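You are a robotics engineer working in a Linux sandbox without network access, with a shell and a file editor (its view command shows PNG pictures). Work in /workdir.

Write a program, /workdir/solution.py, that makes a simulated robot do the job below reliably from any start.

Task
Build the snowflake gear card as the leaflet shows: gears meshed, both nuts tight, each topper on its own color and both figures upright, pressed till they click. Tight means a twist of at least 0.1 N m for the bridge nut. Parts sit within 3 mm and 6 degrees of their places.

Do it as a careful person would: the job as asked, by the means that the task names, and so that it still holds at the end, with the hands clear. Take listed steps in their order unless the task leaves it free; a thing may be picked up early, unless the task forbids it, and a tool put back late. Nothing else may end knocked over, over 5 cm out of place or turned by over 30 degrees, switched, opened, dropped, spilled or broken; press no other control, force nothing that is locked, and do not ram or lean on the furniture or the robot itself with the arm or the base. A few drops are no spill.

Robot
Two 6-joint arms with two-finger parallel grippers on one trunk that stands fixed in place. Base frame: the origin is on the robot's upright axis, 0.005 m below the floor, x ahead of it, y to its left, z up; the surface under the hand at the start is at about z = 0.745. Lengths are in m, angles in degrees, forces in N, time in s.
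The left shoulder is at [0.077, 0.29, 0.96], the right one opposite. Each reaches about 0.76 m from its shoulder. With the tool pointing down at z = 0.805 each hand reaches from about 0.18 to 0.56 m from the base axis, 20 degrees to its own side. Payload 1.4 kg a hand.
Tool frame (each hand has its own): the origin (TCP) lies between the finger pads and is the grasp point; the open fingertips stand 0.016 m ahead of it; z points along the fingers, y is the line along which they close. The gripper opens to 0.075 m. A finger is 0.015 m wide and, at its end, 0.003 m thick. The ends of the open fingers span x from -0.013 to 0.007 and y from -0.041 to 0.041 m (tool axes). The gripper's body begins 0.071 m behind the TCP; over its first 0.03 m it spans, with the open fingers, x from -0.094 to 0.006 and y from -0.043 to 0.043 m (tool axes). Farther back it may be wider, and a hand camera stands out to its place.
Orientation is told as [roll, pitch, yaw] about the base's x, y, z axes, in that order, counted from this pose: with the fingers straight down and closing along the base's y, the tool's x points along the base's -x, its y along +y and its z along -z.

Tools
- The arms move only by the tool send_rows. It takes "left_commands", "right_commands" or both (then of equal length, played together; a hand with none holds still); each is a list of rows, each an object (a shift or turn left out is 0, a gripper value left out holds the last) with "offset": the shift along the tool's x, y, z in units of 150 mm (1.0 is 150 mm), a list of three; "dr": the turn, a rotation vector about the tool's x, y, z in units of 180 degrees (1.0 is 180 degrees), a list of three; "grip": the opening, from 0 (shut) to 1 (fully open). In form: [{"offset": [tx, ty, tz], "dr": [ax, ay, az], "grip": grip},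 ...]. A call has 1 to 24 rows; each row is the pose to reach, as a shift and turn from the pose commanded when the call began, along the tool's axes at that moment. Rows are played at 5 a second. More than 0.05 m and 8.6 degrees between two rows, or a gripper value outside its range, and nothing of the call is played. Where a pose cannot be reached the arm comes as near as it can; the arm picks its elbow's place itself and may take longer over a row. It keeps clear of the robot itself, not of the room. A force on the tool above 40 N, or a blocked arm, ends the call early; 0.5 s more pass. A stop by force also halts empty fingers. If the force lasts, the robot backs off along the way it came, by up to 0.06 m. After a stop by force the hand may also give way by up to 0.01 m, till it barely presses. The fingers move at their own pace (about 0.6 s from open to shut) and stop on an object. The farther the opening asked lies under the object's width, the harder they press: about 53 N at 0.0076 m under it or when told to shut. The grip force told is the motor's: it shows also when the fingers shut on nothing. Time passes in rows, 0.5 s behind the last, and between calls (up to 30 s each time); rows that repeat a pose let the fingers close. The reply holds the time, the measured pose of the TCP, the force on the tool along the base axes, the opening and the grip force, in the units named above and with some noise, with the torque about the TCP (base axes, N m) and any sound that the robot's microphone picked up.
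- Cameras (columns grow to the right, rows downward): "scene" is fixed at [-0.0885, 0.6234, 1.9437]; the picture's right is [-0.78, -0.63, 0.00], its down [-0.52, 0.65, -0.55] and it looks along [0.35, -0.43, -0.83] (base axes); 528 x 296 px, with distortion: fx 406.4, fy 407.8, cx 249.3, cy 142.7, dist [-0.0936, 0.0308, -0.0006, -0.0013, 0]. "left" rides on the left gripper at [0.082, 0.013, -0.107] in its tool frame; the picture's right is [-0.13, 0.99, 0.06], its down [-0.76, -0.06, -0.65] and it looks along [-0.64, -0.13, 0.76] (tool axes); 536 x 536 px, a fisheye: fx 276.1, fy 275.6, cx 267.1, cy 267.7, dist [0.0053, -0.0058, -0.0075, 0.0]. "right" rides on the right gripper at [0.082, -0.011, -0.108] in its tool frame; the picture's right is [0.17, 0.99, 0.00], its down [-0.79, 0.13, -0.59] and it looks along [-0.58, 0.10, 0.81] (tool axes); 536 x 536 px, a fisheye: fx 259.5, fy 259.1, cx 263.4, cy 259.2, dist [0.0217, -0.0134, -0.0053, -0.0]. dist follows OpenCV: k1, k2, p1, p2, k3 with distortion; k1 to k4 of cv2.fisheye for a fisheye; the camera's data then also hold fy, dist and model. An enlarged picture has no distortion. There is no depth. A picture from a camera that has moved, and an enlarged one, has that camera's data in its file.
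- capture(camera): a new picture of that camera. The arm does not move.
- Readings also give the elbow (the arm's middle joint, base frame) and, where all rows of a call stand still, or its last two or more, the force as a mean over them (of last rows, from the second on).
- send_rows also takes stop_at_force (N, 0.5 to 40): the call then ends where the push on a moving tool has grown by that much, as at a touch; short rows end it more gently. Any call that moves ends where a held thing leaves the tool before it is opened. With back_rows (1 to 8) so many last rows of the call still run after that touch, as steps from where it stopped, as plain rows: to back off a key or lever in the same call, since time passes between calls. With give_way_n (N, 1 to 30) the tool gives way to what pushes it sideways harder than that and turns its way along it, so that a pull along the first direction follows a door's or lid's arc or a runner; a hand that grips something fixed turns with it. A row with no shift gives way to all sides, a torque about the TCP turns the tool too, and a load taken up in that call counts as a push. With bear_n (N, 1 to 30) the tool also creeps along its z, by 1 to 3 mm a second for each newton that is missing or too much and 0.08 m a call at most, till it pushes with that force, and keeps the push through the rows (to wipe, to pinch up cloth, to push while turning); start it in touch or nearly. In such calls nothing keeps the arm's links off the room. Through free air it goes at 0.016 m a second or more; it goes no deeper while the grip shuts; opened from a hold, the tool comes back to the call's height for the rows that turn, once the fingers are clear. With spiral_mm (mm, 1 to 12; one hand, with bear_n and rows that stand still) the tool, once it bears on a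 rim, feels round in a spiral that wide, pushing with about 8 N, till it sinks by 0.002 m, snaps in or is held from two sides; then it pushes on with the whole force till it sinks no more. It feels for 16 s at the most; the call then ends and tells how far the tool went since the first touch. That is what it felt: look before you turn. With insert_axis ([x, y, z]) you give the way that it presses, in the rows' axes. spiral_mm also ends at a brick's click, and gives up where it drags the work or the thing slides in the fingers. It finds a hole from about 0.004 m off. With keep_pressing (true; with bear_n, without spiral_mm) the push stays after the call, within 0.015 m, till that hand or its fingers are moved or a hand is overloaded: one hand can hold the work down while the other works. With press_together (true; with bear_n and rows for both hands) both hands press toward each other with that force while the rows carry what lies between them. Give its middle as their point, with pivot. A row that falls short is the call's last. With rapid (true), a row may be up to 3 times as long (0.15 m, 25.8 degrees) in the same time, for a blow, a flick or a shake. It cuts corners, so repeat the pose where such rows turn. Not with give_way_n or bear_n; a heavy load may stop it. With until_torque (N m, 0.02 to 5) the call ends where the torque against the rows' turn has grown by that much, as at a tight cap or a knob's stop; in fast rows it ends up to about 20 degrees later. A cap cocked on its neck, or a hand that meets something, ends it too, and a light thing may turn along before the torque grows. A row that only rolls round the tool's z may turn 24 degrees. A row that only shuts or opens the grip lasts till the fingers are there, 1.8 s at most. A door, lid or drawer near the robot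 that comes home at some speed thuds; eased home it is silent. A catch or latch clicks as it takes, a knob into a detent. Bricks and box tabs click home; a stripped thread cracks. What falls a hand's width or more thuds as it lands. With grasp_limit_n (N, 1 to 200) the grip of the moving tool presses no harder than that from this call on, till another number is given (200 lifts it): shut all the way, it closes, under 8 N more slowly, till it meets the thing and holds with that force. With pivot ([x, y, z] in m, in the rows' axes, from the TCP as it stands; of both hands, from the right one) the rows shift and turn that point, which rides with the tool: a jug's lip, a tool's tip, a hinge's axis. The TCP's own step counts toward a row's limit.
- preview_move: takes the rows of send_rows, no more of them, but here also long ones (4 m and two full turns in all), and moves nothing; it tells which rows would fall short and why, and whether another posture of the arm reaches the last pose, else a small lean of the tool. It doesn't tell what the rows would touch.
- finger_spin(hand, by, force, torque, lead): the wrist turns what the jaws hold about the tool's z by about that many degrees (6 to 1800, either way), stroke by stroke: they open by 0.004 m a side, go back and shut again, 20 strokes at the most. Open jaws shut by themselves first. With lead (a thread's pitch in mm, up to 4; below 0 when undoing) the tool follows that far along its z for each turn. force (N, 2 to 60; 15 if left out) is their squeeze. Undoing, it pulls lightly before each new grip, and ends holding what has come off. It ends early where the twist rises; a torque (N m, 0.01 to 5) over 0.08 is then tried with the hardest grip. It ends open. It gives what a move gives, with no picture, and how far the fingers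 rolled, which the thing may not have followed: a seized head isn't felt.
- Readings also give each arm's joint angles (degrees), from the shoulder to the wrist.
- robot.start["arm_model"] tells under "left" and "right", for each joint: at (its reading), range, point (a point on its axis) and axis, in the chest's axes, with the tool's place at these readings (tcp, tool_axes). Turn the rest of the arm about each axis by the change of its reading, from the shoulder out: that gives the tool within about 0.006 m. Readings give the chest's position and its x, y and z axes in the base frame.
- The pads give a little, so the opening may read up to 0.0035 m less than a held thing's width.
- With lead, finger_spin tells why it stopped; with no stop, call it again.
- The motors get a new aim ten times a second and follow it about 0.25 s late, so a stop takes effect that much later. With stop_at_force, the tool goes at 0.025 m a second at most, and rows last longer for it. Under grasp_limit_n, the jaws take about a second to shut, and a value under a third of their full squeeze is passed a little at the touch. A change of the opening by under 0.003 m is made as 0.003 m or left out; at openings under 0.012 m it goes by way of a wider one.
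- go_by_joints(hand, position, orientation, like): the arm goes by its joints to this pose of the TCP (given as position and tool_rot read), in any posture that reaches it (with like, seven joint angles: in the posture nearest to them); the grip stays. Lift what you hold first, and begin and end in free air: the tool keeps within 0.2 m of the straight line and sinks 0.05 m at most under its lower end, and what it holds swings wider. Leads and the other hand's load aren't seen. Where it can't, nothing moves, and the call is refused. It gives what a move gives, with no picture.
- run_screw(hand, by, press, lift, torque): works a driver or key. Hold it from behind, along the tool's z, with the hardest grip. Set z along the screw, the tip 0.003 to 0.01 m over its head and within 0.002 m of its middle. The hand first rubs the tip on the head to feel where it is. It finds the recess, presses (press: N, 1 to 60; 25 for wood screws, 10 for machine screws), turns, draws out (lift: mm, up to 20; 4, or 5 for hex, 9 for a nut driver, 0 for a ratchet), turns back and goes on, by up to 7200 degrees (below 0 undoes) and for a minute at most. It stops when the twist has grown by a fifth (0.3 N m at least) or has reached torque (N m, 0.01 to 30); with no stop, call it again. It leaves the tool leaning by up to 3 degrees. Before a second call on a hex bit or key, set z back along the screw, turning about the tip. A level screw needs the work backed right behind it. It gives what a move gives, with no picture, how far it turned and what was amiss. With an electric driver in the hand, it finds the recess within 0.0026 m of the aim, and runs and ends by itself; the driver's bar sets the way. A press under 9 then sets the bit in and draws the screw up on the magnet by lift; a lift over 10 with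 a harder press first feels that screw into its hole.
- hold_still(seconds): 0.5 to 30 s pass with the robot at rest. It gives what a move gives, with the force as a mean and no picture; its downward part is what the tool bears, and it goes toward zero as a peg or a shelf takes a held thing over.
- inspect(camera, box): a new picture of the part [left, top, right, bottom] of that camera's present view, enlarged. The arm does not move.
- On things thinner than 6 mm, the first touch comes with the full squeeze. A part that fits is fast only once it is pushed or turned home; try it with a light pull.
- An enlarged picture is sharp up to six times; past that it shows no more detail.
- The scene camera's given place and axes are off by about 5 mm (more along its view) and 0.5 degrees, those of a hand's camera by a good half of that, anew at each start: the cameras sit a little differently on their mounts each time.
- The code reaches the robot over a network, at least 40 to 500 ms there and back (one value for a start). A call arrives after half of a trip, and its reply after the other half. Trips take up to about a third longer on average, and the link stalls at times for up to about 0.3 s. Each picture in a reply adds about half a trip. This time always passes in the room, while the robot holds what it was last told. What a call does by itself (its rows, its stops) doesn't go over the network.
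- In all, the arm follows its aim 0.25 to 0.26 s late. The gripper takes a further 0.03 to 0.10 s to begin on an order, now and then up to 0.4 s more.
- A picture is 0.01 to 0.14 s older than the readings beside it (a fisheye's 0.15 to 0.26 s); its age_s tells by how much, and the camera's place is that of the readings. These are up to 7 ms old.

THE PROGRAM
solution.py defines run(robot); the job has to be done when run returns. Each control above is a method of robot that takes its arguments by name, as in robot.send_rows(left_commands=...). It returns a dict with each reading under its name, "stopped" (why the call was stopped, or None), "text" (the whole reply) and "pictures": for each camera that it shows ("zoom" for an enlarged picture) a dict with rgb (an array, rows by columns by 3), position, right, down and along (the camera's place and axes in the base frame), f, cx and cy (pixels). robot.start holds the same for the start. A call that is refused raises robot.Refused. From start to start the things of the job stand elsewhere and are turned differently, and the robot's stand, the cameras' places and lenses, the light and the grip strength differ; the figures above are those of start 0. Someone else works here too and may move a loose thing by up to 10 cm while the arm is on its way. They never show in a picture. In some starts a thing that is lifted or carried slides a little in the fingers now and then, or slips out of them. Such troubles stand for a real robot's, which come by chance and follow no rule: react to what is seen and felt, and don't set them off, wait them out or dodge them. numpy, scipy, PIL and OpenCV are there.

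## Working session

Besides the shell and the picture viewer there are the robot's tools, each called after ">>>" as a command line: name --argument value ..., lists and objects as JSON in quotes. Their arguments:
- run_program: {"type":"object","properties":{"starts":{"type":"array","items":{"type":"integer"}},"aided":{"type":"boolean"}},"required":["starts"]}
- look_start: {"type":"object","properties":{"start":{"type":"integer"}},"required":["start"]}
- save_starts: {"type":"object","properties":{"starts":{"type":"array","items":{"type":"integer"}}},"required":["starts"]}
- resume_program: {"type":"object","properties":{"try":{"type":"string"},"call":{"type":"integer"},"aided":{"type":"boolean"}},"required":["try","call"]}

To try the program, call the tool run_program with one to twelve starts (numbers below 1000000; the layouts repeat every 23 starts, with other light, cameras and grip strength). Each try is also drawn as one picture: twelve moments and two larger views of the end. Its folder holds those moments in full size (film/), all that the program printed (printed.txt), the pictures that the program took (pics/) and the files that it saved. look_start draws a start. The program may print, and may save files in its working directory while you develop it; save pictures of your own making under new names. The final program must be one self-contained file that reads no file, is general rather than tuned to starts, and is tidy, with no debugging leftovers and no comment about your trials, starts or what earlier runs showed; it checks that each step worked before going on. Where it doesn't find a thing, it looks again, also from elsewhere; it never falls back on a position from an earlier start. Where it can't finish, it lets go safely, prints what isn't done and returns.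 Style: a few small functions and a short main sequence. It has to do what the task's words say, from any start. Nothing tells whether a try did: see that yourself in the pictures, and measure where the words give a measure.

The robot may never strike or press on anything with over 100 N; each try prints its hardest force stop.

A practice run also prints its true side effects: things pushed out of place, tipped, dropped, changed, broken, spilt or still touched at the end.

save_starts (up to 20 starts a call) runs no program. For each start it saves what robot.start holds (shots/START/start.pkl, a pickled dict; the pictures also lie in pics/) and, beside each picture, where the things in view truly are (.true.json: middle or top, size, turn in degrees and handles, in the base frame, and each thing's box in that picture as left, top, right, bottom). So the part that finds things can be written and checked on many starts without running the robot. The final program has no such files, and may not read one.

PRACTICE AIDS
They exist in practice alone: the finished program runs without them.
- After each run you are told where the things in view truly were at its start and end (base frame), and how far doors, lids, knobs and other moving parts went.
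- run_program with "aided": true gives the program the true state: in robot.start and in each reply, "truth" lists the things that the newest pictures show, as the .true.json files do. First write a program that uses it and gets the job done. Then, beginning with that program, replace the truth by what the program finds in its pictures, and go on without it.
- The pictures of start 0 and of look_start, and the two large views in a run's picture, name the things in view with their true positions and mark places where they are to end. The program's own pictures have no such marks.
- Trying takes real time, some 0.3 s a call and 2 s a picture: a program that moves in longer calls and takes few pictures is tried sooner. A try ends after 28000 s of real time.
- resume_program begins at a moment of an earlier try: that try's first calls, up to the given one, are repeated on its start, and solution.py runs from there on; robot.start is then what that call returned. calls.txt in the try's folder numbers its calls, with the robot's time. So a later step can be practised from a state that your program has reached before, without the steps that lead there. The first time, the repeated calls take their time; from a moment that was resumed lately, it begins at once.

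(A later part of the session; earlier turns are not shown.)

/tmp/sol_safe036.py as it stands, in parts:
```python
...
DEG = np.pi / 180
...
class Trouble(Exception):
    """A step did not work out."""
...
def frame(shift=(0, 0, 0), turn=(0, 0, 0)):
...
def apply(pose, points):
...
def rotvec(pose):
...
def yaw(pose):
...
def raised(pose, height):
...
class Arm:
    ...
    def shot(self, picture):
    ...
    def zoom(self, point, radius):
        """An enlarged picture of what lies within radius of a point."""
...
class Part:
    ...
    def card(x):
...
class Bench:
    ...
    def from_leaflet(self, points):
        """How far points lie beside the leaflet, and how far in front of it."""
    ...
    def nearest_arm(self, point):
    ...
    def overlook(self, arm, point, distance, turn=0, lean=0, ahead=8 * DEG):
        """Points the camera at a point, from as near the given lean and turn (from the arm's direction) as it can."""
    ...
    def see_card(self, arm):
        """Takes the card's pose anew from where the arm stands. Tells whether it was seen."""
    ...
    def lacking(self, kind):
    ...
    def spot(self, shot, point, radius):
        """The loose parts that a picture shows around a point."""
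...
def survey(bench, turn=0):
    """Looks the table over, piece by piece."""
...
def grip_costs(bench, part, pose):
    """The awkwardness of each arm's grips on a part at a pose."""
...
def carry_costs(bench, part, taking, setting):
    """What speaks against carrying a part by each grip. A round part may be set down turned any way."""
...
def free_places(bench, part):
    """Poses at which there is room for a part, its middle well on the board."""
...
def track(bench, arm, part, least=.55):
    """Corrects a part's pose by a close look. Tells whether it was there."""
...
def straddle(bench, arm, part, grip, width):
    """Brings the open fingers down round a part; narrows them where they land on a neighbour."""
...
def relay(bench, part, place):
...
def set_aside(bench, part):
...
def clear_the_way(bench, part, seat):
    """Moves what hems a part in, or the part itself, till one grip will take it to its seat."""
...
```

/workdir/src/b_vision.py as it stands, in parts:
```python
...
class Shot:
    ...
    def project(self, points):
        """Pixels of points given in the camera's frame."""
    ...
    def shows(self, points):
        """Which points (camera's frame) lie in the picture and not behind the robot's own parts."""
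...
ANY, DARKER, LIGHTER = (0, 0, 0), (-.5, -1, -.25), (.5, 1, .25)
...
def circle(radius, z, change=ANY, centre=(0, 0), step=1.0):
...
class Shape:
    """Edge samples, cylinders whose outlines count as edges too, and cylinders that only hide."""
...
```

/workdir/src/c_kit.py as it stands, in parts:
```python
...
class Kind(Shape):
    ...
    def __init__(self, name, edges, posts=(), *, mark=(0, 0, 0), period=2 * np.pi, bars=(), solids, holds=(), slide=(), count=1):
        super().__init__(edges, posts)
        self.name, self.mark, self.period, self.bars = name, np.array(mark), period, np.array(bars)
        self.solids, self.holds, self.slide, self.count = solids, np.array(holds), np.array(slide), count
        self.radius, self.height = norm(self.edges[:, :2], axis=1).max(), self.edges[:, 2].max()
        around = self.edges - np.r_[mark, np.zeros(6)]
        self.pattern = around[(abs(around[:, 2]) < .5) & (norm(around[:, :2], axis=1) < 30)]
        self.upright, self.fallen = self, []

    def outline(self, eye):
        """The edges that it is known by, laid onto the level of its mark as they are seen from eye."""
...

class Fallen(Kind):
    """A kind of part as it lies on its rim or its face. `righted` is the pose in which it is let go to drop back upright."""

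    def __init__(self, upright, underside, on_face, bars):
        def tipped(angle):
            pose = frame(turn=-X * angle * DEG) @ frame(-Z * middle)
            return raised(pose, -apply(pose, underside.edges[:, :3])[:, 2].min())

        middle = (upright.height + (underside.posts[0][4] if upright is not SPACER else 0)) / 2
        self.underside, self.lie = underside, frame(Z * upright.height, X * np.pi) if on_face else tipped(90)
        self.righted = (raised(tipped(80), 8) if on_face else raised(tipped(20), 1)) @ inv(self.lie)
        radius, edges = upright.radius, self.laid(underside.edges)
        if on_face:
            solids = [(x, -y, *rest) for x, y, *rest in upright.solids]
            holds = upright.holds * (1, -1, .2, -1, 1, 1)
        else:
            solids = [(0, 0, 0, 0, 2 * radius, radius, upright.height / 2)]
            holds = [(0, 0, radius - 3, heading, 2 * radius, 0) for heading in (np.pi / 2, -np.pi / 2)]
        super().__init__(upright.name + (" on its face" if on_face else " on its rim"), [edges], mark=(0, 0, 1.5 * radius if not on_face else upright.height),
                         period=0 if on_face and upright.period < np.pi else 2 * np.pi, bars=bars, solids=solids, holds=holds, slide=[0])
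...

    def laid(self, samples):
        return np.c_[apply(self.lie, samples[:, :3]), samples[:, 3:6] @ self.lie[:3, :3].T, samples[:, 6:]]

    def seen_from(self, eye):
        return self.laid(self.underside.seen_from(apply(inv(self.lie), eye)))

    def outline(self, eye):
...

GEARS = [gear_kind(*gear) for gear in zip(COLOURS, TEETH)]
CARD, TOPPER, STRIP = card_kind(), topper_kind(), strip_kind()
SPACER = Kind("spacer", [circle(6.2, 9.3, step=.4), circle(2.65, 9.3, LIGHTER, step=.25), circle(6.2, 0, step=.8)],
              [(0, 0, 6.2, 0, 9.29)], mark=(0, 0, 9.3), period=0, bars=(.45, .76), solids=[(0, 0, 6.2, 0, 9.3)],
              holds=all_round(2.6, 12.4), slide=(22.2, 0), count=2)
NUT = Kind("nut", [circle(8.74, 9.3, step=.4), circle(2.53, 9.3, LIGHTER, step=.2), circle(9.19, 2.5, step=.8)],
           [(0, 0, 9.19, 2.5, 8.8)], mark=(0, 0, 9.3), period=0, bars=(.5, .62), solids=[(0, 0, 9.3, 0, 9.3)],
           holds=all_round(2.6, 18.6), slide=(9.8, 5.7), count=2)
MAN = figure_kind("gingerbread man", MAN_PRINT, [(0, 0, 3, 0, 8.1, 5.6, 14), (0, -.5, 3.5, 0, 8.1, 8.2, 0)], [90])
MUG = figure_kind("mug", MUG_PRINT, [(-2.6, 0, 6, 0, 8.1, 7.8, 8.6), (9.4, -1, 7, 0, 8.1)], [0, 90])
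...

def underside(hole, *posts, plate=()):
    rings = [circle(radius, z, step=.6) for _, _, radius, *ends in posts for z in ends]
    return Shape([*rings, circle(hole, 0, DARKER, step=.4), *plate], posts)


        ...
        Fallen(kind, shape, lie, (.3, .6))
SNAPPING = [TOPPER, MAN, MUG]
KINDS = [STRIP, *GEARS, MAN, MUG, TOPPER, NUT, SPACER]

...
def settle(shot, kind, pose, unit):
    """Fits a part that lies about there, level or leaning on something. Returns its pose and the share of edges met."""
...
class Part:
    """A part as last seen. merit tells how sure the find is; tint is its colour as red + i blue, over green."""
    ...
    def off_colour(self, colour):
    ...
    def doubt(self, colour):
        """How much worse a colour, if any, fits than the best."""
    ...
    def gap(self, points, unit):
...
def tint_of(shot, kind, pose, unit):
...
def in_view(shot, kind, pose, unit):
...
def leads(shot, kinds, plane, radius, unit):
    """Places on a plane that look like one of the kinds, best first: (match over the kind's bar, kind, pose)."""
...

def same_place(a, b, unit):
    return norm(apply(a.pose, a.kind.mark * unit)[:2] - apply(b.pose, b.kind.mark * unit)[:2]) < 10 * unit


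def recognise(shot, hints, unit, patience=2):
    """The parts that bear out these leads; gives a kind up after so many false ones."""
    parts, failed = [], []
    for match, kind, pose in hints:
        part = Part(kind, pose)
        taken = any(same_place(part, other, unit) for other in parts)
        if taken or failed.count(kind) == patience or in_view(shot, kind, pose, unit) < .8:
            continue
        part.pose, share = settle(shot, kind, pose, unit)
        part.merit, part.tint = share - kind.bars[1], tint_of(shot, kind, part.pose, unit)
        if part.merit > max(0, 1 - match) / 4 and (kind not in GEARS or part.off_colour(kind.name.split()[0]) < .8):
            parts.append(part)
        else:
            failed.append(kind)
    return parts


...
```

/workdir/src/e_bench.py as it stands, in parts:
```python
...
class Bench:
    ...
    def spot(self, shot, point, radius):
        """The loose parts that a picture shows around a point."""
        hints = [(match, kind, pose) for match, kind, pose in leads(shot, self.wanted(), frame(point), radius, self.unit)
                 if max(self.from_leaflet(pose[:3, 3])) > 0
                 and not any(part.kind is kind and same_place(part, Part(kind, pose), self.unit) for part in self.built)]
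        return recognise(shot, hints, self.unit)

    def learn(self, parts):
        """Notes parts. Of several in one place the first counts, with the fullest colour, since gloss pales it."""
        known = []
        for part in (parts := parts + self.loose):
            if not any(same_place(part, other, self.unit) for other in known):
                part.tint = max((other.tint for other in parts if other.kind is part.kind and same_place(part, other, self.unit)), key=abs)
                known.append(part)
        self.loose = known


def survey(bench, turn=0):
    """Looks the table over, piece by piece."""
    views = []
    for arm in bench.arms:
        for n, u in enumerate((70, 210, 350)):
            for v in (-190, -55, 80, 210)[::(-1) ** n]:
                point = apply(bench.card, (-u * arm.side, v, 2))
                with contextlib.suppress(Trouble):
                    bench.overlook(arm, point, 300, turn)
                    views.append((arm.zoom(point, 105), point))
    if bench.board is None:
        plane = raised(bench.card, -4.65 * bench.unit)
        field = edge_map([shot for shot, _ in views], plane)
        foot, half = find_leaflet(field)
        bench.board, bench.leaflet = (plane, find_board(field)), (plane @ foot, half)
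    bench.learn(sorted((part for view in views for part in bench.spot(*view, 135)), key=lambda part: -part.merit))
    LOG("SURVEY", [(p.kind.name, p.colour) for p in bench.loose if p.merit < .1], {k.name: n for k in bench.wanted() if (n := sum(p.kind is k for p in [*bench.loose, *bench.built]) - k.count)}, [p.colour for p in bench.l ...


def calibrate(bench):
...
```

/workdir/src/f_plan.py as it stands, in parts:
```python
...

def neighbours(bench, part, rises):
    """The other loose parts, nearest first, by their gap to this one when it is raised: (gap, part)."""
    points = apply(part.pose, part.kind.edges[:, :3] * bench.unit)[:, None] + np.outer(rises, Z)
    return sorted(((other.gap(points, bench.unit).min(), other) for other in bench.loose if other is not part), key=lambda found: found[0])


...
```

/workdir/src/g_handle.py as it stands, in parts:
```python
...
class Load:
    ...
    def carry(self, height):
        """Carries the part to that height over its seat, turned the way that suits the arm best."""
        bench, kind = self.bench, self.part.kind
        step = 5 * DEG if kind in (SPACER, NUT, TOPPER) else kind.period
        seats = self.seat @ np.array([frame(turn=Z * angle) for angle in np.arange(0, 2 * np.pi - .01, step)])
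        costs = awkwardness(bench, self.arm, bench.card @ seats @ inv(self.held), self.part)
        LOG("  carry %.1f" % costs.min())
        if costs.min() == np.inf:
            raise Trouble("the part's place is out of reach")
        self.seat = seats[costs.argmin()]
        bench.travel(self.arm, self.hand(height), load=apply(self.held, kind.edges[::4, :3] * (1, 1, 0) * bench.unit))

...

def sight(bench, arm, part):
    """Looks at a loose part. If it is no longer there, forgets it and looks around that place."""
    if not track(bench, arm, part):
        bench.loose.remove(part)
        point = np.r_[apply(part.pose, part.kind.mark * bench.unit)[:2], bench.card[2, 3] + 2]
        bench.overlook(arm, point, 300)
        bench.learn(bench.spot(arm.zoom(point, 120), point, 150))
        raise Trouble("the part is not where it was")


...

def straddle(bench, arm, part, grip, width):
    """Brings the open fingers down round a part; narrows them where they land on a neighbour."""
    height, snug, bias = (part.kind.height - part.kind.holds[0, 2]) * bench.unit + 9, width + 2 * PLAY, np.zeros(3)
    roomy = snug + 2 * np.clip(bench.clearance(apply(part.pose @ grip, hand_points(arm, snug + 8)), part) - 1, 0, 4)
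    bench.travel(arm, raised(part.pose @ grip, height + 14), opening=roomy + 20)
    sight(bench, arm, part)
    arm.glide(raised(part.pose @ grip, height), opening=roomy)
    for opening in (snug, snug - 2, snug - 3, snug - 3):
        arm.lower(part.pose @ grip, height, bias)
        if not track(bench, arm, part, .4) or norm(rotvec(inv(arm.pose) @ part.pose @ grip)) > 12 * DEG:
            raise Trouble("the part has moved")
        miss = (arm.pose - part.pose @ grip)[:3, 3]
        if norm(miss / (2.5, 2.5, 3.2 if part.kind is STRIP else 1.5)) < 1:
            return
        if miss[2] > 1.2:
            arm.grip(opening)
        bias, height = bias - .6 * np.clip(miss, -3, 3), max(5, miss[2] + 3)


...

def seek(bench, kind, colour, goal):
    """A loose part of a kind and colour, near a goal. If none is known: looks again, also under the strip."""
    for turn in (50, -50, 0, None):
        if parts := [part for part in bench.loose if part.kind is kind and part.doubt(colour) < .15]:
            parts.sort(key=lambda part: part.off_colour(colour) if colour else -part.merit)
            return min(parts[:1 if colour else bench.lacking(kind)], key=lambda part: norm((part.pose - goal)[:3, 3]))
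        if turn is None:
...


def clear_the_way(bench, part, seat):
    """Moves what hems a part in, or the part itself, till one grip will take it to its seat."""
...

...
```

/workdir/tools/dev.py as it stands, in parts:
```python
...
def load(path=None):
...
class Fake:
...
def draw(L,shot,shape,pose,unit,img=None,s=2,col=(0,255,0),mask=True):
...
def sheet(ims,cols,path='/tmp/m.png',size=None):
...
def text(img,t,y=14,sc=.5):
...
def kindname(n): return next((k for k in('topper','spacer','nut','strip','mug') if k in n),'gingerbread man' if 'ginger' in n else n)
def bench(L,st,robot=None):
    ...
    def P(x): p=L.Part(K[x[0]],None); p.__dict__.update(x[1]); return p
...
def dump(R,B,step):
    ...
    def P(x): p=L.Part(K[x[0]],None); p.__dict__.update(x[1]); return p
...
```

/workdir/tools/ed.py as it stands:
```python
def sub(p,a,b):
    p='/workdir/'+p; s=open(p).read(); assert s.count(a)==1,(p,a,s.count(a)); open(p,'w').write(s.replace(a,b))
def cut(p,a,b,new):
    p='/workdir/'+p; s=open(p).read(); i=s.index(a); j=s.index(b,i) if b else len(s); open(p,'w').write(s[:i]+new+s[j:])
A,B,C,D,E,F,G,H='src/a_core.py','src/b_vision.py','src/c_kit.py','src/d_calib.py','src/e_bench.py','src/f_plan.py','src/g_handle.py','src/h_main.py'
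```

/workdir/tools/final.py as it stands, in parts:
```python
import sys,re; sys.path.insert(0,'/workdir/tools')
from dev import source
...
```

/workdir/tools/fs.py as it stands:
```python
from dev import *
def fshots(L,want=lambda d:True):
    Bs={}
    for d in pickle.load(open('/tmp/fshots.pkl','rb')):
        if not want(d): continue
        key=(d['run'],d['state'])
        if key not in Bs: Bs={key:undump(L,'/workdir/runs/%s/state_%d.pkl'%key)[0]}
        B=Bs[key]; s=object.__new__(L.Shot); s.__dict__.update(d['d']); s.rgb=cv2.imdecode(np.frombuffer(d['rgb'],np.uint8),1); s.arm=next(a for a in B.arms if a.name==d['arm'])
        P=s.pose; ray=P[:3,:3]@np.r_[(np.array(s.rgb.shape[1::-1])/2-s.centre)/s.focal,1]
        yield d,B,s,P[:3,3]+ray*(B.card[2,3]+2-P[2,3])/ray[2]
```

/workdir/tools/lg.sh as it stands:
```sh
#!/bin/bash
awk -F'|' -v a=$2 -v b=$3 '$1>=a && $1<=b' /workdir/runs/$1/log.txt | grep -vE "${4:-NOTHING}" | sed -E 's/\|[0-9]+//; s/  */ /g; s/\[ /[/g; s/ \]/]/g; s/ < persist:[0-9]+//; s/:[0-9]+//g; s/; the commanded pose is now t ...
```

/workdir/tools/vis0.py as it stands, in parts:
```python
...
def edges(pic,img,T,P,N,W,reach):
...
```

```bash
cd /workdir; cat > /tmp/e.py <<'E'
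import sys; sys.path.insert(0,'/workdir/tools')
from ed import *
cut(C,'class Fallen(Kind):','    def laid(self','''class Fallen(Kind):
    """A kind of part as it lies when it has fallen over.

    lie: the pose in which its shape from below then is; righted: a pose from which it drops back upright or onto its rim.
    """

    def __init__(self, name, upright, below, lie, righted, **traits):
        self.below, self.lie, self.righted = below, lie, righted @ inv(lie)
        super().__init__(f"{upright.name} {name}", [self.laid(below.edges)], slide=[0], **traits)
        self.upright = upright

''')
sub(C,'self.underside.seen_from','self.below.seen_from')
cut(C,'''

def underside(''','SNAPPING = ','')
sub(C,'''GEARS = [gear_kind''','''def from_below(kind):
    """A part's hole, the boss round it, and its body."""
    hole, boss = {SPACER: (2.65, []), NUT: (2.55, [(0, 0, 5.8, 0, 2.8)])}.get(kind, (2.9, [(0, 0, 6.2, 0, 4.1)]))
    rings = [circle(radius, z, step=.6) for _, _, radius, *ends in boss + kind.posts for z in ends]
    border = [] if kind.posts else [kind.edges[kind.edges[:, 7] < 0] * (1, 1, .5, 1, 1, 1, 0, 0, 0)]
    return Shape([circle(hole, 0, DARKER, step=.4), *rings, *border], boss + kind.posts)


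def tipped(shape, angle, height=0):
    """The pose of a shape that is tipped about its x axis, that high over the ground."""
    pose = frame(turn=-X * angle * DEG) @ frame(-Z * np.mean(shape.posts[-1][3:]))
    return raised(pose, height - apply(pose, shape.edges[:, :3])[:, 2].min())


def on_face(kind, bars):
    below = from_below(kind)
    return Fallen("on its face", kind, below, frame(Z * kind.height, X * np.pi), tipped(below, 80, 8), bars=bars,
                  mark=(0, 0, 5), period=kind.period * (kind.period > np.pi), holds=kind.holds * (1, -1, .2, -1, 1, 1),
                  solids=[(x, -y, *rest) for x, y, *rest in kind.solids])


def on_rim(kind, bars):
    """Its short flanks count threefold, since any two straight edges look like its rim."""
    below, radius = from_below(kind), kind.radius
    return Fallen("on its rim", kind, Shape([below.edges[::3]], below.posts * 3), tipped(below, 90), tipped(below, 20, 1), bars=bars,
                  mark=(0, 0, 1.3 * radius), solids=[(0, 0, 0, 0, 2 * radius, radius, kind.height / 2)],
                  holds=[(0, 0, radius - 3, heading, 2 * radius, 0) for heading in (np.pi / 2, -np.pi / 2)])


GEARS = [gear_kind''')
sub(C,'''SNAPPING = [TOPPER, MAN, MUG]
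''','''TOPPER.fallen = [on_face(TOPPER, (.3, .6)), on_rim(TOPPER, (.3, .6))]
NUT.fallen = [on_face(NUT, (.3, .6)), on_rim(NUT, (.3, .6))]
SPACER.fallen, MAN.fallen, MUG.fallen = [on_rim(SPACER, (.3, .6))], [on_face(MAN, (.3, .6))], [on_face(MUG, (.3, .6))]
SNAPPING = [TOPPER, MAN, MUG]
''')
E
python /tmp/e.py
cat > /tmp/f9.py <<'E'
import sys; sys.path.insert(0,'/workdir/tools')
from fs import *
L=load(); K={k.name:k for k in L.KINDS}; F=pickle.load(open('/tmp/fallen.pkl','rb')); out=[]; half=int(sys.argv[1])
FIG={'035_start36':None}
for d,B,s,pt in fshots(L,lambda d:int(d['run'][9:])%2==half and 'gear' not in d['kind'] and (d['n']//2)%3!=0):
    kind=K[d['kind']]; T=[(np.array(t['centre'])*1000,t['tilt']) for r,ns,t in F if r==d['run'] and kindname(t['name'])==d['kind'] and ns[0]<=d['n']<=ns[-1]]
    eye=s.pose[:3,3]; off=lambda a,b:np.linalg.norm(np.cross(a-eye,b-eye))/np.linalg.norm(a-eye)
    for k in kind.fallen:
        hints=sorted([h for z in (3,15,27) for h in L.leads(s,[k],L.frame(pt+L.Z*z),135,B.unit)],key=lambda h:-h[0]); done=[]
        for m,_,p in hints:
            c=L.apply(p,k.mark*B.unit)
            if len(done)==4: break
            if any(off(c,o)<10 for o in done) or max(B.from_leaflet(c))<0 or L.in_view(s,k,p,B.unit)<.8: continue
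            done.append(c); P,sh=L.settle(s,k,p,B.unit); c=L.apply(P,k.mark*B.unit)
            lab=next(('TRUE%d'%t for o,t in T if off(c,o)<12),None) or next((('built ' if q in B.built else '')+q.kind.name for q in [*B.loose,*B.built] if off(c,L.apply(q.pose,q.kind.mark*B.unit))<q.kind.radius*B.unit and q.kind is not L.STRIP),'-')
            out.append((k.name,d['run'],d['n'],len(done),m*k.bars[0],sh,lab,P,c,P[2,3]-B.board[0][2,3]))
pickle.dump(out,open(f'/tmp/f9_{half}.pkl','wb'))
E
cat > /tmp/f10.py <<'E'
import pickle,numpy as np
np.set_printoptions(suppress=True,linewidth=220,precision=2)
O=pickle.load(open('/tmp/f9_0.pkl','rb'))+pickle.load(open('/tmp/f9_1.pkl','rb'))
for k in sorted({o[0] for o in O}):
    print('##',k); G={}
    for o in O:
        if o[0]==k: G.setdefault(o[6]+(o[1][9:] if o[6].startswith('TRUE') else ''),[]).append(o)
    for lab,v in sorted(G.items()):
        v.sort(key=lambda o:-o[5])
        if v[0][5]>.45: print('  %-16s %3d'%(lab,len(v)),' '.join('%.2f/%.2f#%d'%(o[5],o[4],o[3]) for o in v[:7]).replace('0.','.'))
E
(time python /tmp/f9.py 0) 2>&1 | tail -4 & python /tmp/f9.py 1; wait; python /tmp/f10.py
```

```text
real	0m58.804s
user	0m56.928s
sys	0m1.820s/tmp/lib_10760.py:761: RuntimeWarning: Mean of empty slice.
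  count = int(kind.period * norm(kind.pattern[:, :2], axis=1).mean() / 1.3) + 1
numpy/_core/_methods.py:144: RuntimeWarning: invalid value encountered in scalar divide
  ret = ret.dtype.type(ret / rcount)
Traceback (most recent call last):
  File "/tmp/f9.py", line 9, in <module>
    hints=sorted([h for z in (3,15,27) for h in L.leads(s,[k],L.frame(pt+L.Z*z),135,B.unit)],key=lambda h:-h[0]); done=[]
                                                ~~~~~~~^^^^^^^^^^^^^^^^^^^^^^^^^^^^^^^^^^^^
  File "/tmp/lib_10760.py", line 761, in leads
    count = int(kind.period * norm(kind.pattern[:, :2], axis=1).mean() / 1.3) + 1
            ~~~^^^^^^^^^^^^^^^^^^^^^^^^^^^^^^^^^^^^^^^^^^^^^^^^^^^^^^^^^^^^^^
ValueError: cannot convert float NaN to integer
Traceback (most recent call last):
  File "/tmp/f10.py", line 3, in <module>
    O=pickle.load(open('/tmp/f9_0.pkl','rb'))+pickle.load(open('/tmp/f9_1.pkl','rb'))
                  ~~~~^^^^^^^^^^^^^^^^^^^^^^
FileNotFoundError: [Errno 2] No such file or directory: '/tmp/f9_0.pkl'
```

```bash
cd /workdir; cat > /tmp/e.py <<'E'
import sys; sys.path.insert(0,'/workdir/tools')
from ed import *
sub(C,'''        self.upright = upright

''','''        self.upright, self.pattern = upright, self.outline(np.array([1, 1, 300]))

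''')
E
python /tmp/e.py; (time python /tmp/f9.py 0) 2>&1 | tail -4 & python /tmp/f9.py 1; wait; python /tmp/f10.py
```

```text
real	6m11.160s
user	5m59.574s
sys	0m8.794s
## gingerbread man on its face
  -                 59 .86/.61#1 .86/.61#1 .86/.63#1 .86/.66#1 .85/.68#1 .84/.64#1 .81/.61#1
  nut                7 .59/.51#1 .56/.53#1 .56/.49#1 .53/.55#1 .48/.43#1 .45/.42#1 .19/.25#4
## mug on its face
  -                138 .92/.75#1 .91/.75#1 .90/.77#1 .87/.74#1 .85/.57#1 .83/.51#1 .78/.57#1
  built nut          4 .48/.44#3 .48/.44#2 .37/.34#2 .31/.31#2
  built spacer      17 .54/.48#1 .50/.49#1 .42/.42#2 .39/.40#2 .38/.37#1 .38/.42#2 .37/.38#2
  built teal gear    7 .51/.57#1 .44/.46#1 .41/.42#3 .40/.40#3 .40/.29#3 .39/.45#1 .28/.23#4
  nut                9 .58/.50#1 .54/.48#1 .53/.53#1 .43/.58#1 .33/.36#1 .29/.28#2 .28/.32#2
  topper            34 .66/.61#1 .65/.56#1 .63/.58#1 .62/.58#1 .61/.58#1 .60/.58#1 .46/.43#3
## nut on its face
  TRUE18045         11 .85/.76#1 .83/.74#1 .73/.75#1 .69/.69#1 .65/.69#1 .64/.67#1 .64/.71#1
  TRUE18046         11 .86/.80#1 .82/.78#1 .78/.78#1 .76/.77#1 .75/.75#1 .75/.72#1 .75/.77#1
  TRUE9037           1 .57/.45#1
  built green gear  13 .46/.37#2 .46/.38#2 .46/.36#2 .43/.38#4 .41/.36#2 .39/.49#2 .39/.29#4
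  built nut         14 .57/.57#1 .55/.56#1 .54/.58#1 .54/.37#2 .53/.59#1 .50/.61#1 .50/.57#1
  built spacer      16 .73/.62#1 .61/.59#1 .60/.65#1 .55/.65#1 .53/.44#1 .51/.50#1 .41/.50#1
  nut                2 .49/.56#1 .35/.45#1
  topper            60 .63/.44#2 .62/.48#2 .62/.37#1 .60/.45#4 .59/.42#2 .58/.47#2 .56/.42#3
## nut on its rim
  -                257 .75/.59#3 .73/.47#1 .70/.37#4 .70/.55#4 .69/.53#4 .69/.49#2 .68/.54#2
  TRUE18045         11 .85/.66#1 .75/.60#1 .75/.65#1 .74/.59#1 .69/.62#1 .54/.63#1 .53/.66#1
  TRUE18046         14 .71/.64#1 .61/.65#1 .51/.64#2 .51/.60#1 .50/.59#1 .45/.60#1 .44/.60#1
  TRUE9037           4 .86/.65#4 .63/.68#1 .57/.56#3 .50/.61#1
  TRUE9040           1 .51/.53#3
  built blue gear    6 .66/.52#1 .60/.65#3 .58/.50#2 .56/.61#1 .36/.66#1 .29/.65#2
  built green gear  10 .68/.53#3 .67/.52#2 .65/.54#2 .64/.51#2 .63/.53#2 .56/.59#4 .50/.56#2
  built nut         19 .79/.64#1 .72/.60#2 .72/.72#1 .67/.62#1 .62/.62#1 .62/.66#1 .54/.57#1
  built red gear     4 .54/.40#3 .49/.40#3 .49/.44#3 .44/.37#4
  built spacer      13 .62/.41#2 .58/.40#3 .54/.42#2 .51/.42#2 .49/.47#4 .48/.49#3 .48/.42#2
  built teal gear    5 .57/.51#3 .46/.50#3 .44/.50#4 .43/.59#2 .33/.51#4
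  mug                8 .65/.50#2 .63/.50#2 .60/.57#1 .49/.58#1 .45/.59#1 .36/.34#4 .27/.53#3
  nut                2 .48/.63#1 .41/.55#1
  topper            50 .89/.63#2 .88/.73#1 .82/.70#1 .82/.59#3 .80/.60#1 .79/.51#4 .79/.61#1
## spacer on its rim
  -                160 .87/.61#2 .85/.50#4 .84/.63#4 .83/.54#4 .83/.60#3 .82/.75#2 .81/.56#3
  TRUE9043           5 .76/.69#1 .54/.68#2 .49/.65#3 .47/.70#1 .29/.58#2
  built blue gear    1 .57/.60#4
  built spacer       1 .68/.66#4
  built teal gear    2 .53/.59#2 .52/.64#3
  gingerbread man    1 .64/.64#4
  mug                7 .80/.67#1 .74/.66#4 .70/.67#1 .64/.75#1 .58/.62#3 .51/.58#3 .49/.63#2
  topper            10 .70/.58#1 .52/.57#4 .49/.52#2 .44/.57#3 .39/.60#1 .38/.58#3 .28/.56#2
## topper on its face
  TRUE15442         11 .95/.52#2 .94/.52#1 .93/.52#1 .93/.51#1 .93/.56#2 .92/.52#2 .67/.61#1
  TRUE16245         18 .96/.74#1 .96/.73#1 .96/.70#1 .95/.74#1 .94/.73#1 .94/.71#1 .93/.74#1
  TRUE1739           1 .47/.27#4
  TRUE18036         16 .95/.91#1 .95/.90#1 .94/.89#1 .94/.89#1 .94/.90#1 .94/.86#1 .93/.87#1
  TRUE18037          8 .98/.80#1 .97/.87#1 .94/.85#1 .93/.82#1 .93/.86#1 .62/.50#1 .54/.58#1
  TRUE18038         19 .92/.90#1 .92/.90#1 .91/.89#1 .91/.77#1 .91/.81#1 .91/.87#1 .91/.90#1
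  TRUE9445           2 .53/.50#1 .40/.64#1
  built blue gear   54 .67/.45#3 .67/.37#4 .64/.44#3 .64/.40#3 .63/.43#2 .58/.47#4 .58/.43#4
  built green gear  41 .65/.45#2 .61/.36#2 .61/.41#3 .61/.43#3 .60/.44#1 .59/.41#2 .45/.41#4
  built nut         86 .63/.56#2 .62/.54#1 .61/.63#2 .61/.52#1 .60/.52#1 .60/.51#1 .59/.59#2
  built pink gear   37 .68/.40#3 .63/.45#2 .61/.47#3 .60/.44#2 .59/.34#2 .59/.38#3 .59/.37#3
  built red gear    18 .51/.37#1 .49/.45#1 .45/.41#1 .44/.43#1 .35/.27#3 .35/.28#4 .33/.27#4
  built spacer      58 .78/.61#2 .77/.61#2 .76/.61#2 .76/.61#2 .69/.62#2 .67/.56#1 .57/.47#1
  built teal gear   41 .61/.51#1 .60/.46#2 .59/.45#2 .59/.53#2 .57/.46#1 .53/.46#1 .45/.47#3
  built topper       3 .71/.46#1 .68/.33#3 .67/.45#2
  built yellow gear  37 .69/.54#1 .68/.56#1 .66/.49#4 .64/.50#3 .63/.46#2 .61/.46#4 .60/.44#2
  mug              100 .49/.30#2 .45/.30#3 .44/.35#1 .41/.35#1 .38/.29#4 .38/.28#4 .38/.39#1
  nut                8 .52/.28#4 .51/.66#1 .49/.66#1 .45/.51#1 .44/.38#1 .44/.66#1 .39/.43#3
  topper           179 .76/.53#2 .73/.61#2 .72/.57#2 .69/.46#1 .69/.55#2 .68/.62#2 .67/.47#2
## topper on its rim
  -                1176 .73/.45#3 .71/.42#4 .70/.46#2 .70/.43#3 .69/.42#4 .69/.43#3 .69/.44#3
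  TRUE13142          2 .51/.51#1 .25/.55#1
  TRUE15442          9 .72/.60#1 .66/.63#2 .64/.61#3 .57/.65#2 .56/.67#2 .52/.56#4 .43/.40#4
  TRUE16245         23 .79/.55#2 .72/.55#1 .71/.57#1 .61/.54#2 .52/.64#1 .50/.52#2 .50/.51#2
  TRUE1739           1 .68/.47#4
  TRUE18036         17 .88/.54#1 .88/.61#1 .87/.54#1 .85/.53#1 .68/.64#1 .63/.64#1 .62/.64#1
  TRUE18037          6 .87/.53#2 .75/.55#1 .75/.52#3 .67/.80#1 .56/.74#1 .42/.54#2
  TRUE18038         16 .78/.66#2 .74/.64#4 .69/.57#1 .68/.70#1 .67/.71#1 .63/.71#1 .59/.67#1
  TRUE9436           6 .91/.56#2 .84/.52#1 .76/.53#1 .75/.60#2 .68/.52#1 .46/.48#2
  TRUE9441           2 .84/.68#1 .57/.61#1
  TRUE9445           7 .93/.54#1 .89/.53#1 .83/.54#2 .74/.69#1 .60/.57#1 .45/.51#2 .30/.56#1
  built blue gear   56 .88/.53#3 .84/.46#2 .82/.55#2 .82/.61#3 .81/.64#4 .80/.63#3 .78/.48#4
  built green gear  49 .82/.65#3 .82/.62#3 .78/.68#1 .76/.58#2 .76/.61#3 .75/.53#1 .67/.56#4
  built nut         85 .79/.65#2 .78/.66#1 .78/.49#3 .74/.74#1 .74/.66#1 .73/.56#4 .73/.67#1
  built pink gear   28 .85/.65#3 .84/.49#4 .80/.61#4 .80/.51#4 .80/.56#4 .80/.74#2 .78/.59#3
  built red gear    17 .84/.68#1 .77/.75#1 .74/.48#3 .70/.72#1 .56/.57#1 .49/.47#4 .46/.46#3
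  built spacer      37 .69/.46#3 .64/.68#2 .62/.54#1 .62/.49#4 .60/.48#3 .59/.51#1 .59/.51#3
  built teal gear   34 .81/.74#1 .79/.49#2 .78/.59#3 .77/.54#1 .76/.49#1 .74/.51#4 .73/.75#1
  built topper       8 .79/.51#3 .77/.60#3 .77/.63#2 .69/.71#1 .69/.63#4 .67/.51#3 .64/.74#1
  built yellow gear  35 .82/.66#2 .76/.54#4 .76/.70#3 .76/.58#4 .75/.63#3 .72/.66#2 .71/.46#1
  gingerbread man   95 .60/.51#2 .59/.42#2 .58/.49#1 .57/.41#4 .57/.50#1 .55/.49#3 .55/.49#1
  mug               60 .68/.44#1 .67/.46#1 .62/.50#2 .59/.56#1 .56/.46#1 .55/.48#4 .55/.48#3
  nut                4 .63/.59#1 .55/.56#2 .48/.62#1 .48/.60#1
  topper           179 .86/.48#2 .85/.54#2 .85/.46#3 .85/.68#3 .84/.46#4 .82/.69#2 .82/.62#1
```

```bash
cd /workdir; cat > /tmp/e.py <<'E'
import sys; sys.path.insert(0,'/workdir/tools')
from ed import *
sub(C,'''        self.upright, self.fallen = self, []
''','')
cut(C,'    def __init__(self, name, upright, below','    def laid(self','''    def __init__(self, name, below, lie, righted, **traits):
        self.below, self.lie, self.righted = below, lie, righted @ inv(lie)
        super().__init__(name, [self.laid(below.edges)], slide=[0], **traits)
        self.pattern = self.outline(np.array([1, 1, 300]))

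''')
sub(C,'Fallen("on its face", kind, below,','Fallen(kind.name + " on its face", below,')
sub(C,'Fallen("on its rim", kind, Shape([below.edges[::3]], below.posts * 3), tipped(below, 90), tipped(below, 20, 1), bars=bars,\n                  mark','Fallen(kind.name + " on its rim", Shape([below.edges[::3]], below.posts * 3), tipped(below, 90), tipped(below, 20, 1),\n                  bars=bars, mark')
cut(C,'TOPPER.fallen = ','SNAPPING = ','''FALLEN = {TOPPER: [on_face(TOPPER, (.5, .7)), on_rim(TOPPER, (.55, .72))], SPACER: [on_rim(SPACER, (.65, .7))],
          NUT: [on_face(NUT, (.55, .6)), on_rim(NUT, (.55, .68))], MAN: [on_face(MAN, (.5, .7))], MUG: [on_face(MUG, (.5, .7))]}
''')
cut(C,'def recognise(','MAP = ','''def face_down(shot, part, share, unit):
    """Whether a doubtful nut or topper fits the picture better when it is turned on its face."""
    return part.kind in (NUT, TOPPER) and share < .8 and settle(shot, FALLEN[part.kind][0], part.pose, unit)[1] > share


def recognise(shot, hints, unit, patience=2):
    """The parts that bear out these leads; gives a kind up after so many false ones."""
    parts, failed = [], []
    for match, kind, pose in hints:
        part = Part(kind, pose)
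        taken = any(same_place(part, other, unit) for other in parts)
        if taken or failed.count(kind) == patience or in_view(shot, kind, pose, unit) < .8:
            continue
        part.pose, share = settle(shot, kind, pose, unit)
        part.merit, part.tint = share - kind.bars[1], tint_of(shot, kind, part.pose, unit)
        miscoloured = kind in GEARS and part.off_colour(kind.name.split()[0]) > .8
        if part.merit <= max(0, 1 - match) / 4 or miscoloured or face_down(shot, part, share, unit):
            failed.append(kind)
        else:
            parts.append(part)
    return parts


''')
sub(C,'''def same_place(a, b, unit):
''','''def in_line(shot, a, b, unit):
    """Whether two parts lie one behind the other in a picture."""
    near, far = (apply(inv(shot.pose) @ part.pose, part.kind.mark * unit) for part in (a, b))
    return norm(np.cross(near, far)) / norm(near) < 7 * unit


def same_place(a, b, unit):
''')
sub(E,'''part.kind is kind and same_place(part, Part(kind, pose), self.unit) for part in self.built)]''','''part.kind is kind and in_line(shot, part, Part(kind, pose), self.unit) for part in self.built)]''')
sub(E,'''    def learn(self, parts):''','''    def suspects(self, shot, point, kinds):
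        """What may be a fallen part in a picture, on the board or on top of other things."""
        known = [*self.built, *(part for part in self.loose if part.kind in KINDS and part.merit > .1)]
        plane, (_, *rests) = self.board
        for kind, height in itertools.product(kinds, (8, 26)):
            hints = [(match, kind, pose) for match, _, pose in leads(shot, [kind], frame(point + Z * height), 135, self.unit)[:30]
                     if not any(in_line(shot, part, Part(kind, pose), self.unit) for part in known)
                     and min(max(self.from_leaflet(pose[:3, 3])), *(gap((inv(plane) @ pose)[:3, 3], rest) for rest in rests)) > 0]
            yield from recognise(shot, hints, self.unit, 4)

    def learn(self, parts):''')
sub(E,'''    """Looks the table over, piece by piece."""''','''    """Looks the table over, piece by piece. Returns the pictures and where they were aimed."""''')
sub(E,''' [p.colour for p in bench.loose if p.colour])
''',''' [p.colour for p in bench.loose if p.colour])
    return views
''')
sub(G,'step = 5 * DEG if kind in (SPACER, NUT, TOPPER) else kind.period','step = 5 * DEG if kind is TOPPER or not kind.period else kind.period')
cut(G,'def sight(','def straddle(','''def look_around(bench, arm, part):
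    """Forgets a loose part, and notes what lies around its place."""
    bench.loose.remove(part)
    point = np.r_[apply(part.pose, part.kind.mark * bench.unit)[:2], bench.card[2, 3] + 2]
    bench.overlook(arm, point, 300)
    bench.learn(bench.spot(arm.zoom(point, 120), point, 150))


def sight(bench, arm, part):
    if not track(bench, arm, part):
        look_around(bench, arm, part)
        raise Trouble("the part is not where it was")


def approach(bench, part):
    """Brings the nearer camera close to a part. Returns its arm."""
    arm = bench.nearest_arm(part.pose[:3, 3])
    bench.overlook(arm, part.pose[:3, 3], 210, lean=10 * DEG, ahead=15 * DEG)
    if Part(CARD, bench.card).gap(part.pose[:3, 3], bench.unit) < 40:
        bench.see_card(arm)
    return arm


def examine(bench, part):
    sight(bench, approach(bench, part), part)


''')
cut(G,'def seek(','def clear_the_way(','''def stand_up(bench, part, lies):
    """Turns a fallen part from its face onto its rim, and from its rim upright."""
    for kind in lies[lies.index(part.kind):]:
        part.kind = kind
        place, goal = tipping_place(bench, part)
        clear_the_way(bench, part, inv(bench.card) @ goal)
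        relay(bench, part, goal)
        part.pose = place
    look_around(bench, bench.working, part)


def rescue(bench, lies, views):
    """Looks closely at what may be a part in one of these lies, and stands it up if it is."""
    suspects = sorted((part for view in views for part in bench.suspects(*view, lies)), key=lambda part: -part.merit)
    for part in suspects[:20]:
        LOG("SUSPECT", part.kind.name, "%.2f" % part.merit, part.pose[:3, 3], len(suspects))
        try:
            seen = track(bench, approach(bench, part), part, .6)
        except Trouble:
            continue
        if seen:
            bench.learn([part])
            return stand_up(bench, part, lies)


def seek(bench, kind, colour, goal):
    """A loose part of a kind and colour, near a goal. If none is known: looks again, for a fallen one, and under the strip."""
    def known():
        parts = [part for part in bench.loose if part.kind is kind and part.doubt(colour) < .15]
        return sorted(parts, key=lambda part: part.off_colour(colour) if colour else -part.merit)

    for turn in (50, -50, 0):
        for strip in [part for part in bench.loose if part.kind is STRIP and not turn and not known()]:
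            set_aside(bench, strip)
        views = [] if known() else survey(bench, turn * DEG)
        if not known():
            rescue(bench, FALLEN.get(kind, []), views)
    if not known():
        raise LookupError(f"the {kind.name} is nowhere to be seen")
    return min(known()[:1 if colour else bench.lacking(kind)], key=lambda part: norm((part.pose - goal)[:3, 3]))


''')
sub(F,'''def neighbours(''','''def tipping_place(bench, part):
    """Where a fallen part is best turned over: the place, and the pose in which it is let go there."""
    places = free_places(bench, part)[:100]
    goals = places @ frame(part.kind.righted[:3, 3] * bench.unit, rotvec(part.kind.righted))
    costs = [carry_costs(bench, part, grip_costs(bench, part, place), grip_costs(bench, part, goal)).min()
             for place, goal in zip(places, goals)]
    LOG("TIPPING", np.sort(costs)[:4], places[np.argmin(costs)][:3, 3], "yaw %.0f" % (yaw(places[np.argmin(costs)]) / DEG))
    return places[np.argmin(costs)], goals[np.argmin(costs)]


def neighbours(''')
E
python /tmp/e.py; sed -i 's/K={k.name:k for k in L.KINDS}/K={k.name:k for k in L.KINDS+sum(getattr(L,"FALLEN",{}).values(),[])}/' tools/dev.py; cat tools/surv.py | head -40
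cat > /tmp/f11.py <<'E'
import sys; sys.path.insert(0,'/workdir/tools')
from fs import *
L=load(); K={k.name:k for k in L.KINDS}; F=pickle.load(open('/tmp/fallen.pkl','rb')); half=int(sys.argv[1]); G={}
for d,B,s,pt in fshots(L,lambda d:int(d['run'][9:])%2==half and 'gear' not in d['kind'] and d['kind'] in sys.argv[2]):
    if s.focal[0]/L.norm(s.pose[:3,3]-pt)>4: continue
    kind=K[d['kind']]; T=[(np.array(t['centre'])*1000,t['tilt']) for r,ns,t in F if r==d['run'] and kindname(t['name'])==d['kind'] and ns[0]<=d['n']<=ns[-1]]
    eye=s.pose[:3,3]; off=lambda a,b:np.linalg.norm(np.cross(a-eye,b-eye))/np.linalg.norm(a-eye); g=G.setdefault((d['run'][9:],d['span'],d['kind']),dict(n=0,t=0,s=[],up=[])); g['n']+=1; t0=time.time()
    for p in B.suspects(s,pt,L.FALLEN[kind]):
        c=L.apply(p.pose,p.kind.mark*B.unit); g['s'].append((p.merit,p.kind.name[-3],next(('T%d'%t for o,t in T if off(c,o)<12),'-')))
    g['t']+=time.time()-t0
    B.wanted=lambda:[kind]
    g['up']+=['%.2f'%p.merit for p in B.spot(s,pt,135) if any(off(L.apply(p.pose,p.kind.mark*B.unit),o)<12 for o,t in T)]
for k,g in G.items(): print(*k,g['n'],'%.0fs'%g['t'],len(g['s']),' '.join('%.2f%s%s'%x for x in sorted(g['s'])[::-1][:12]).replace('0.','.'),'UP',*g['up'])
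E
python /tmp/f11.py 0 'topper nut spacer mug gingerbread man' > /tmp/o0 2>&1 & python /tmp/f11.py 1 'topper nut spacer mug gingerbread man' >/tmp/o1 2>&1; wait; sort /tmp/o0 /tmp/o1
```

```text
"""survey regression on recorded runs"""
import sys,re; sys.path.insert(0,'/workdir/tools')
from dev import *
L=load(); from lib import *
def views(run):
    f=min(glob.glob(f'/workdir/runs/{run}/state_*.pkl'),key=lambda f:int(f.split('_')[-1][:-4])); B,_=undump(L,f); last=int(f.split('_')[-1][:-4]); V=[]
    for n,(name,kw,r,tag) in enumerate(records(run)):
        if n>last: break
        for a in B.arms:
            if a.name+'_position' in r: a.read(r)
        if name=='inspect':
            s=next(a for a in B.arms if a.name==kw['camera']).shot(unpack(r)['pictures']['zoom']); cam=s.pose; ray=cam[:3,:3]@np.r_[(np.array(s.rgb.shape[1::-1])/2-s.centre)/s.focal,1]; V.append((s,cam[:3,3]+ray*(B.card[2,3]+2-cam[2,3])/ray[2]))
    return B,V
if __name__=='__main__':
  for run in sorted(glob.glob(f'runs/{sys.argv[1]}')):
    run=run[5:]; B,V=views(run); old=B.loose; B.loose=[]; t=time.time(); B.learn(sorted((p for v in V for p in B.spot(*v,135)),key=lambda p:-p.merit))
    same=lambda p,Q:any(q.kind is p.kind and same_place(p,q,B.unit) for q in Q)
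    print(run,'%.0fs'%(time.time()-t),len(old),'lost',[p.kind.name for p in old if not same(p,B.loose)],'extra',[(p.kind.name,round(p.merit,2),p.pose[:3,3].round()) for p in B.loose if not same(p,old)],'weak',[(p.kind.name,round(float(p.merit),2)) for p in B.loose if p.merit<.12],
      'colour',len({p.colour for p in B.loose})-1,min((round(float(np.diff(sorted(map(p.off_colour,COLOURS)))[0]),2),p.colour) for p in B.loose if p.colour),flush=True)
Still running in the background as job /tmp/bash_jobs.1000/255591f87b00 (pid 10808).
```

```bash
sort /tmp/o0 /tmp/o1
```

```text
36 1121 topper 72 77s 22 .26aT180 .25aT180 .24aT180 .24aT180 .23aT180 .22aT180 .21aT180 .20aT180 .19rT94 .19aT180 .18rT180 .18rT94 UP
36 1393 mug 72 18s 9 .10a- .10a- .09a- .08a- .07a- .06a- .06a- .05a- .03a- UP
36 701 topper 7 16s 14 .25aT180 .25aT180 .25aT180 .25aT180 .25aT180 .24aT180 .23aT180 .18rT180 .18rT180 .17rT180 .16rT180 .07rT180 UP
37 1151 nut 74 102s 14 .08rT90 .07rT90 .05rT90 .05r- .05r- .05r- .04r- .02r- .01r- .01r- .01r- .00r- UP
37 1642 topper 72 78s 15 .28aT180 .27aT180 .26aT180 .26aT180 .24aT180 .22aT180 .22aT180 .16aT180 .15rT180 .12rT180 .10aT180 .10rT180 UP
37 1910 gingerbread man 72 20s 11 .18a- .18a- .15a- .14a- .12a- .11a- .11a- .09a- .08a- .07a- .02a- UP
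38 1227 topper 72 79s 18 .23aT180 .23aT180 .21aT180 .21aT180 .20aT180 .20aT180 .20aT180 .19aT180 .18aT180 .16aT180 .16aT180 .16aT180 UP
38 868 topper 72 86s 17 .22aT180 .22aT180 .21aT180 .21aT180 .20aT180 .20aT180 .19aT180 .18aT180 .18aT180 .15aT180 .08r- .07r- UP
39 1341 topper 72 78s 0  UP
40 753 nut 32 47s 4 .08r- .07r- .02r- .01r- UP
41 892 topper 72 69s 4 .15rT94 .14rT94 .10rT94 .03rT94 UP
42 1055 topper 72 72s 9 .25aT154 .25aT154 .24aT154 .23aT154 .23aT154 .23aT154 .21aT154 .13aT154 .03aT154 UP
42 793 topper 72 86s 13 .26aT154 .26aT154 .25aT154 .25aT154 .25aT154 .24aT154 .23aT154 .22aT154 .15aT154 .12aT154 .11aT154 .01aT154 UP
43 604 spacer 71 115s 176 .18r- .17r- .15r- .15r- .14r- .14r- .14r- .13r- .13r- .13r- .13r- .13r- UP
45 1265 topper 80 87s 11 .26aT162 .25aT162 .25aT162 .23aT162 .23aT162 .20aT162 .18aT162 .18aT162 .14rT94 .14rT94 .12rT94 UP
45 571 nut 7 16s 13 .18aT180 .17aT180 .16aT180 .16aT180 .15aT180 .12rT180 .11rT180 .05rT180 .05rT180 .02rT180 .02aT180 .02aT180 UP 0.10
45 827 topper 54 63s 12 .25aT162 .23aT162 .23aT162 .23aT162 .21aT162 .21aT162 .21aT162 .21aT162 .20aT162 .19aT162 .08rT162 .01rT162 UP
46 1325 mug 72 15s 11 .22a- .20a- .18a- .18a- .18a- .16a- .16a- .15a- .13a- .02a- .01a- UP
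46 598 nut 7 14s 9 .16aT180 .13aT180 .13aT180 .11aT180 .10aT180 .08aT180 .06aT180 .03aT180 .00aT180 UP 0.24 0.24 0.26 0.24 0.24
```

```bash
cd /workdir; tools/lg.sh 035_start46 495 660 | grep -E "track|PICK|TROUBLE" | cut -c1-60 | tr '\n' ';'; cat > /tmp/f12.py <<'E'
import sys; sys.path.insert(0,'/workdir/tools')
from fs import *
L=load(); K={k.name:k for k in L.KINDS}; F=pickle.load(open('/tmp/fallen.pkl','rb')); ims=[]
def crop(s,k,p,u,t):
    T=L.inv(s.pose)@p; c=L.apply(T,k.mark*u*.8); sc=s.focal[0]/c[2]; z=max(1,round(7/sc)); im=draw(L,s,k,T,u,s=z); h=int(22*sc*z)
    return text(cv2.resize(cv2.getRectSubPix(im,(2*h,2*h),tuple(map(float,s.project(c)*z)))[::-1,::-1],(220,220)),t)
fp=[]
for d,B,s,pt in fshots(L,lambda d:(d['run'][9:],d['span']) in(('40',753),('43',604))):
    k=L.FALLEN[K[d['kind']]][-1]; T=[np.array(t['centre'])*1000 for r,ns,t in F if r==d['run'] and kindname(t['name'])==d['kind']][0]
    if d['kind']=='spacer' and d['n']<480: fp+=[(p.merit,crop(s,k,p.pose,B.unit,'F %.2f'%p.merit)) for p in B.suspects(s,pt,[k])]
    if not s.shows(L.apply(L.inv(s.pose),T+15*np.array([L.X,-L.X,L.Y,-L.Y]))).all(): continue
    H=L.leads(s,[k],L.frame(pt+8*L.Z),135,B.unit); h=[(i,m,p) for i,(m,_,p) in enumerate(H) if L.norm(p[:2,3]-T[:2])<9]
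    if not h: print(d['n'],'none'); continue
    fits=[(i,m*k.bars[0],*L.settle(s,k,p,B.unit)) for i,m,p in h]; i,m,p,sh=max(fits,key=lambda f:f[3]); ims.append(crop(s,k,p,B.unit,'%d #%d %.2f %.2f'%(d['n'],i,m,sh)))
sheet(ims[:24]+[i for _,i in sorted(fp,key=lambda f:-f[0])[:8]],8)
E
python /tmp/f12.py
```

```text
499 track 0.15 6 [-2.48 -1.14 -0.39] [-1.25 -0.72 -0.] tilt ;501 TROUBLE 1 sight < examine < clear_the_way < fit_part the;513 track 0.56 8 [-1.1 0.5 2.1] [-0.36 2.38 0.] tilt 1.1;513 PICK nut None 2.1 left lean 15 roll 0 [366.73 -68.92 750;517 track 0.49 8 [0.98 -2.69 -1.26] [-1. 0.75 0.] tilt 0.4;519 TROUBLE 2 sight < straddle < take < fetch < fit_part the;531 track 0.54 8 [-0.73 4.26 3.03] [-4.05 -9.69 0.69] tilt 0;533 TROUBLE 3 sight < examine < clear_the_way < fit_part the;544 track 0.57 8 [-1.34 -0.31 2.35] [-6.23 6.81 -0.05] tilt ;544 PICK nut None 2.9 left lean 15 roll 0 [365.57 -69.84 751;548 track 0.50 8 [2.31 -1.15 -2.27] [6.42 -6.57 0.03] tilt 0;550 TROUBLE 4 sight < straddle < take < fetch < fit_part the;562 track 0.52 8 [-2.08 3.5 3.32] [-4.24 -10.18 0.71] tilt 0;564 TROUBLE 5 sight < examine < clear_the_way < fit_part the;575 track 0.54 8 [0.57 0.07 0.04] [0.46 -1.03 0.13] tilt 1.3;577 TROUBLE 6 sight < examine < clear_the_way < fit_part the;588 track 0.55 8 [0.04 0.78 0.7] [0.65 -0.97 0.14] tilt 1.3;590 TROUBLE 7 sight < examine < clear_the_way < fit_part the;609 track 0.53 8 [-0.33 1.32 1.17] [1. -0.32 -0.] tilt 0.9;611 TROUBLE 0 sight < examine < clear_the_way < fit_part the;622 track 0.56 8 [-0.38 0.78 1.37] [1.13 0.04 -0.01] tilt 0.;622 PICK nut None 1.9 right lean 15 roll 0 [366.58 -69.12 75;624 track 0.51 8 [0.33 0.01 -0.96] [-0.69 0.55 -0.] tilt 0.1;626 TROUBLE 1 sight < straddle < take < fetch < fit_part the;637 track 0.55 8 [1.1 -0.76 1.36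] [0.63 -0.29 -0.] tilt 0.8;637 PICK nut None 2.3 right lean 15 roll 0 [366.68 -68.95 75;639 track 0.46 8 [-0.02 -0.3 -0.93] [-0.6 0.43 -0.01] tilt 0;641 TROUBLE 2 sight < straddle < take < fetch < fit_part the;652 track 0.57 8 [0.95 -0.82 1.51] [0.99 -0.04 0.] tilt 0.9;652 PICK nut None 2.7 right lean 15 roll 0 [366.8 -69.08 750;654 track 0.51 8 [0.26 0.26 -1.27] [-0.26 0.31 0.] tilt 0.5;656 TROUBLE 3 sight < straddle < take < fetch < fit_part the;
```

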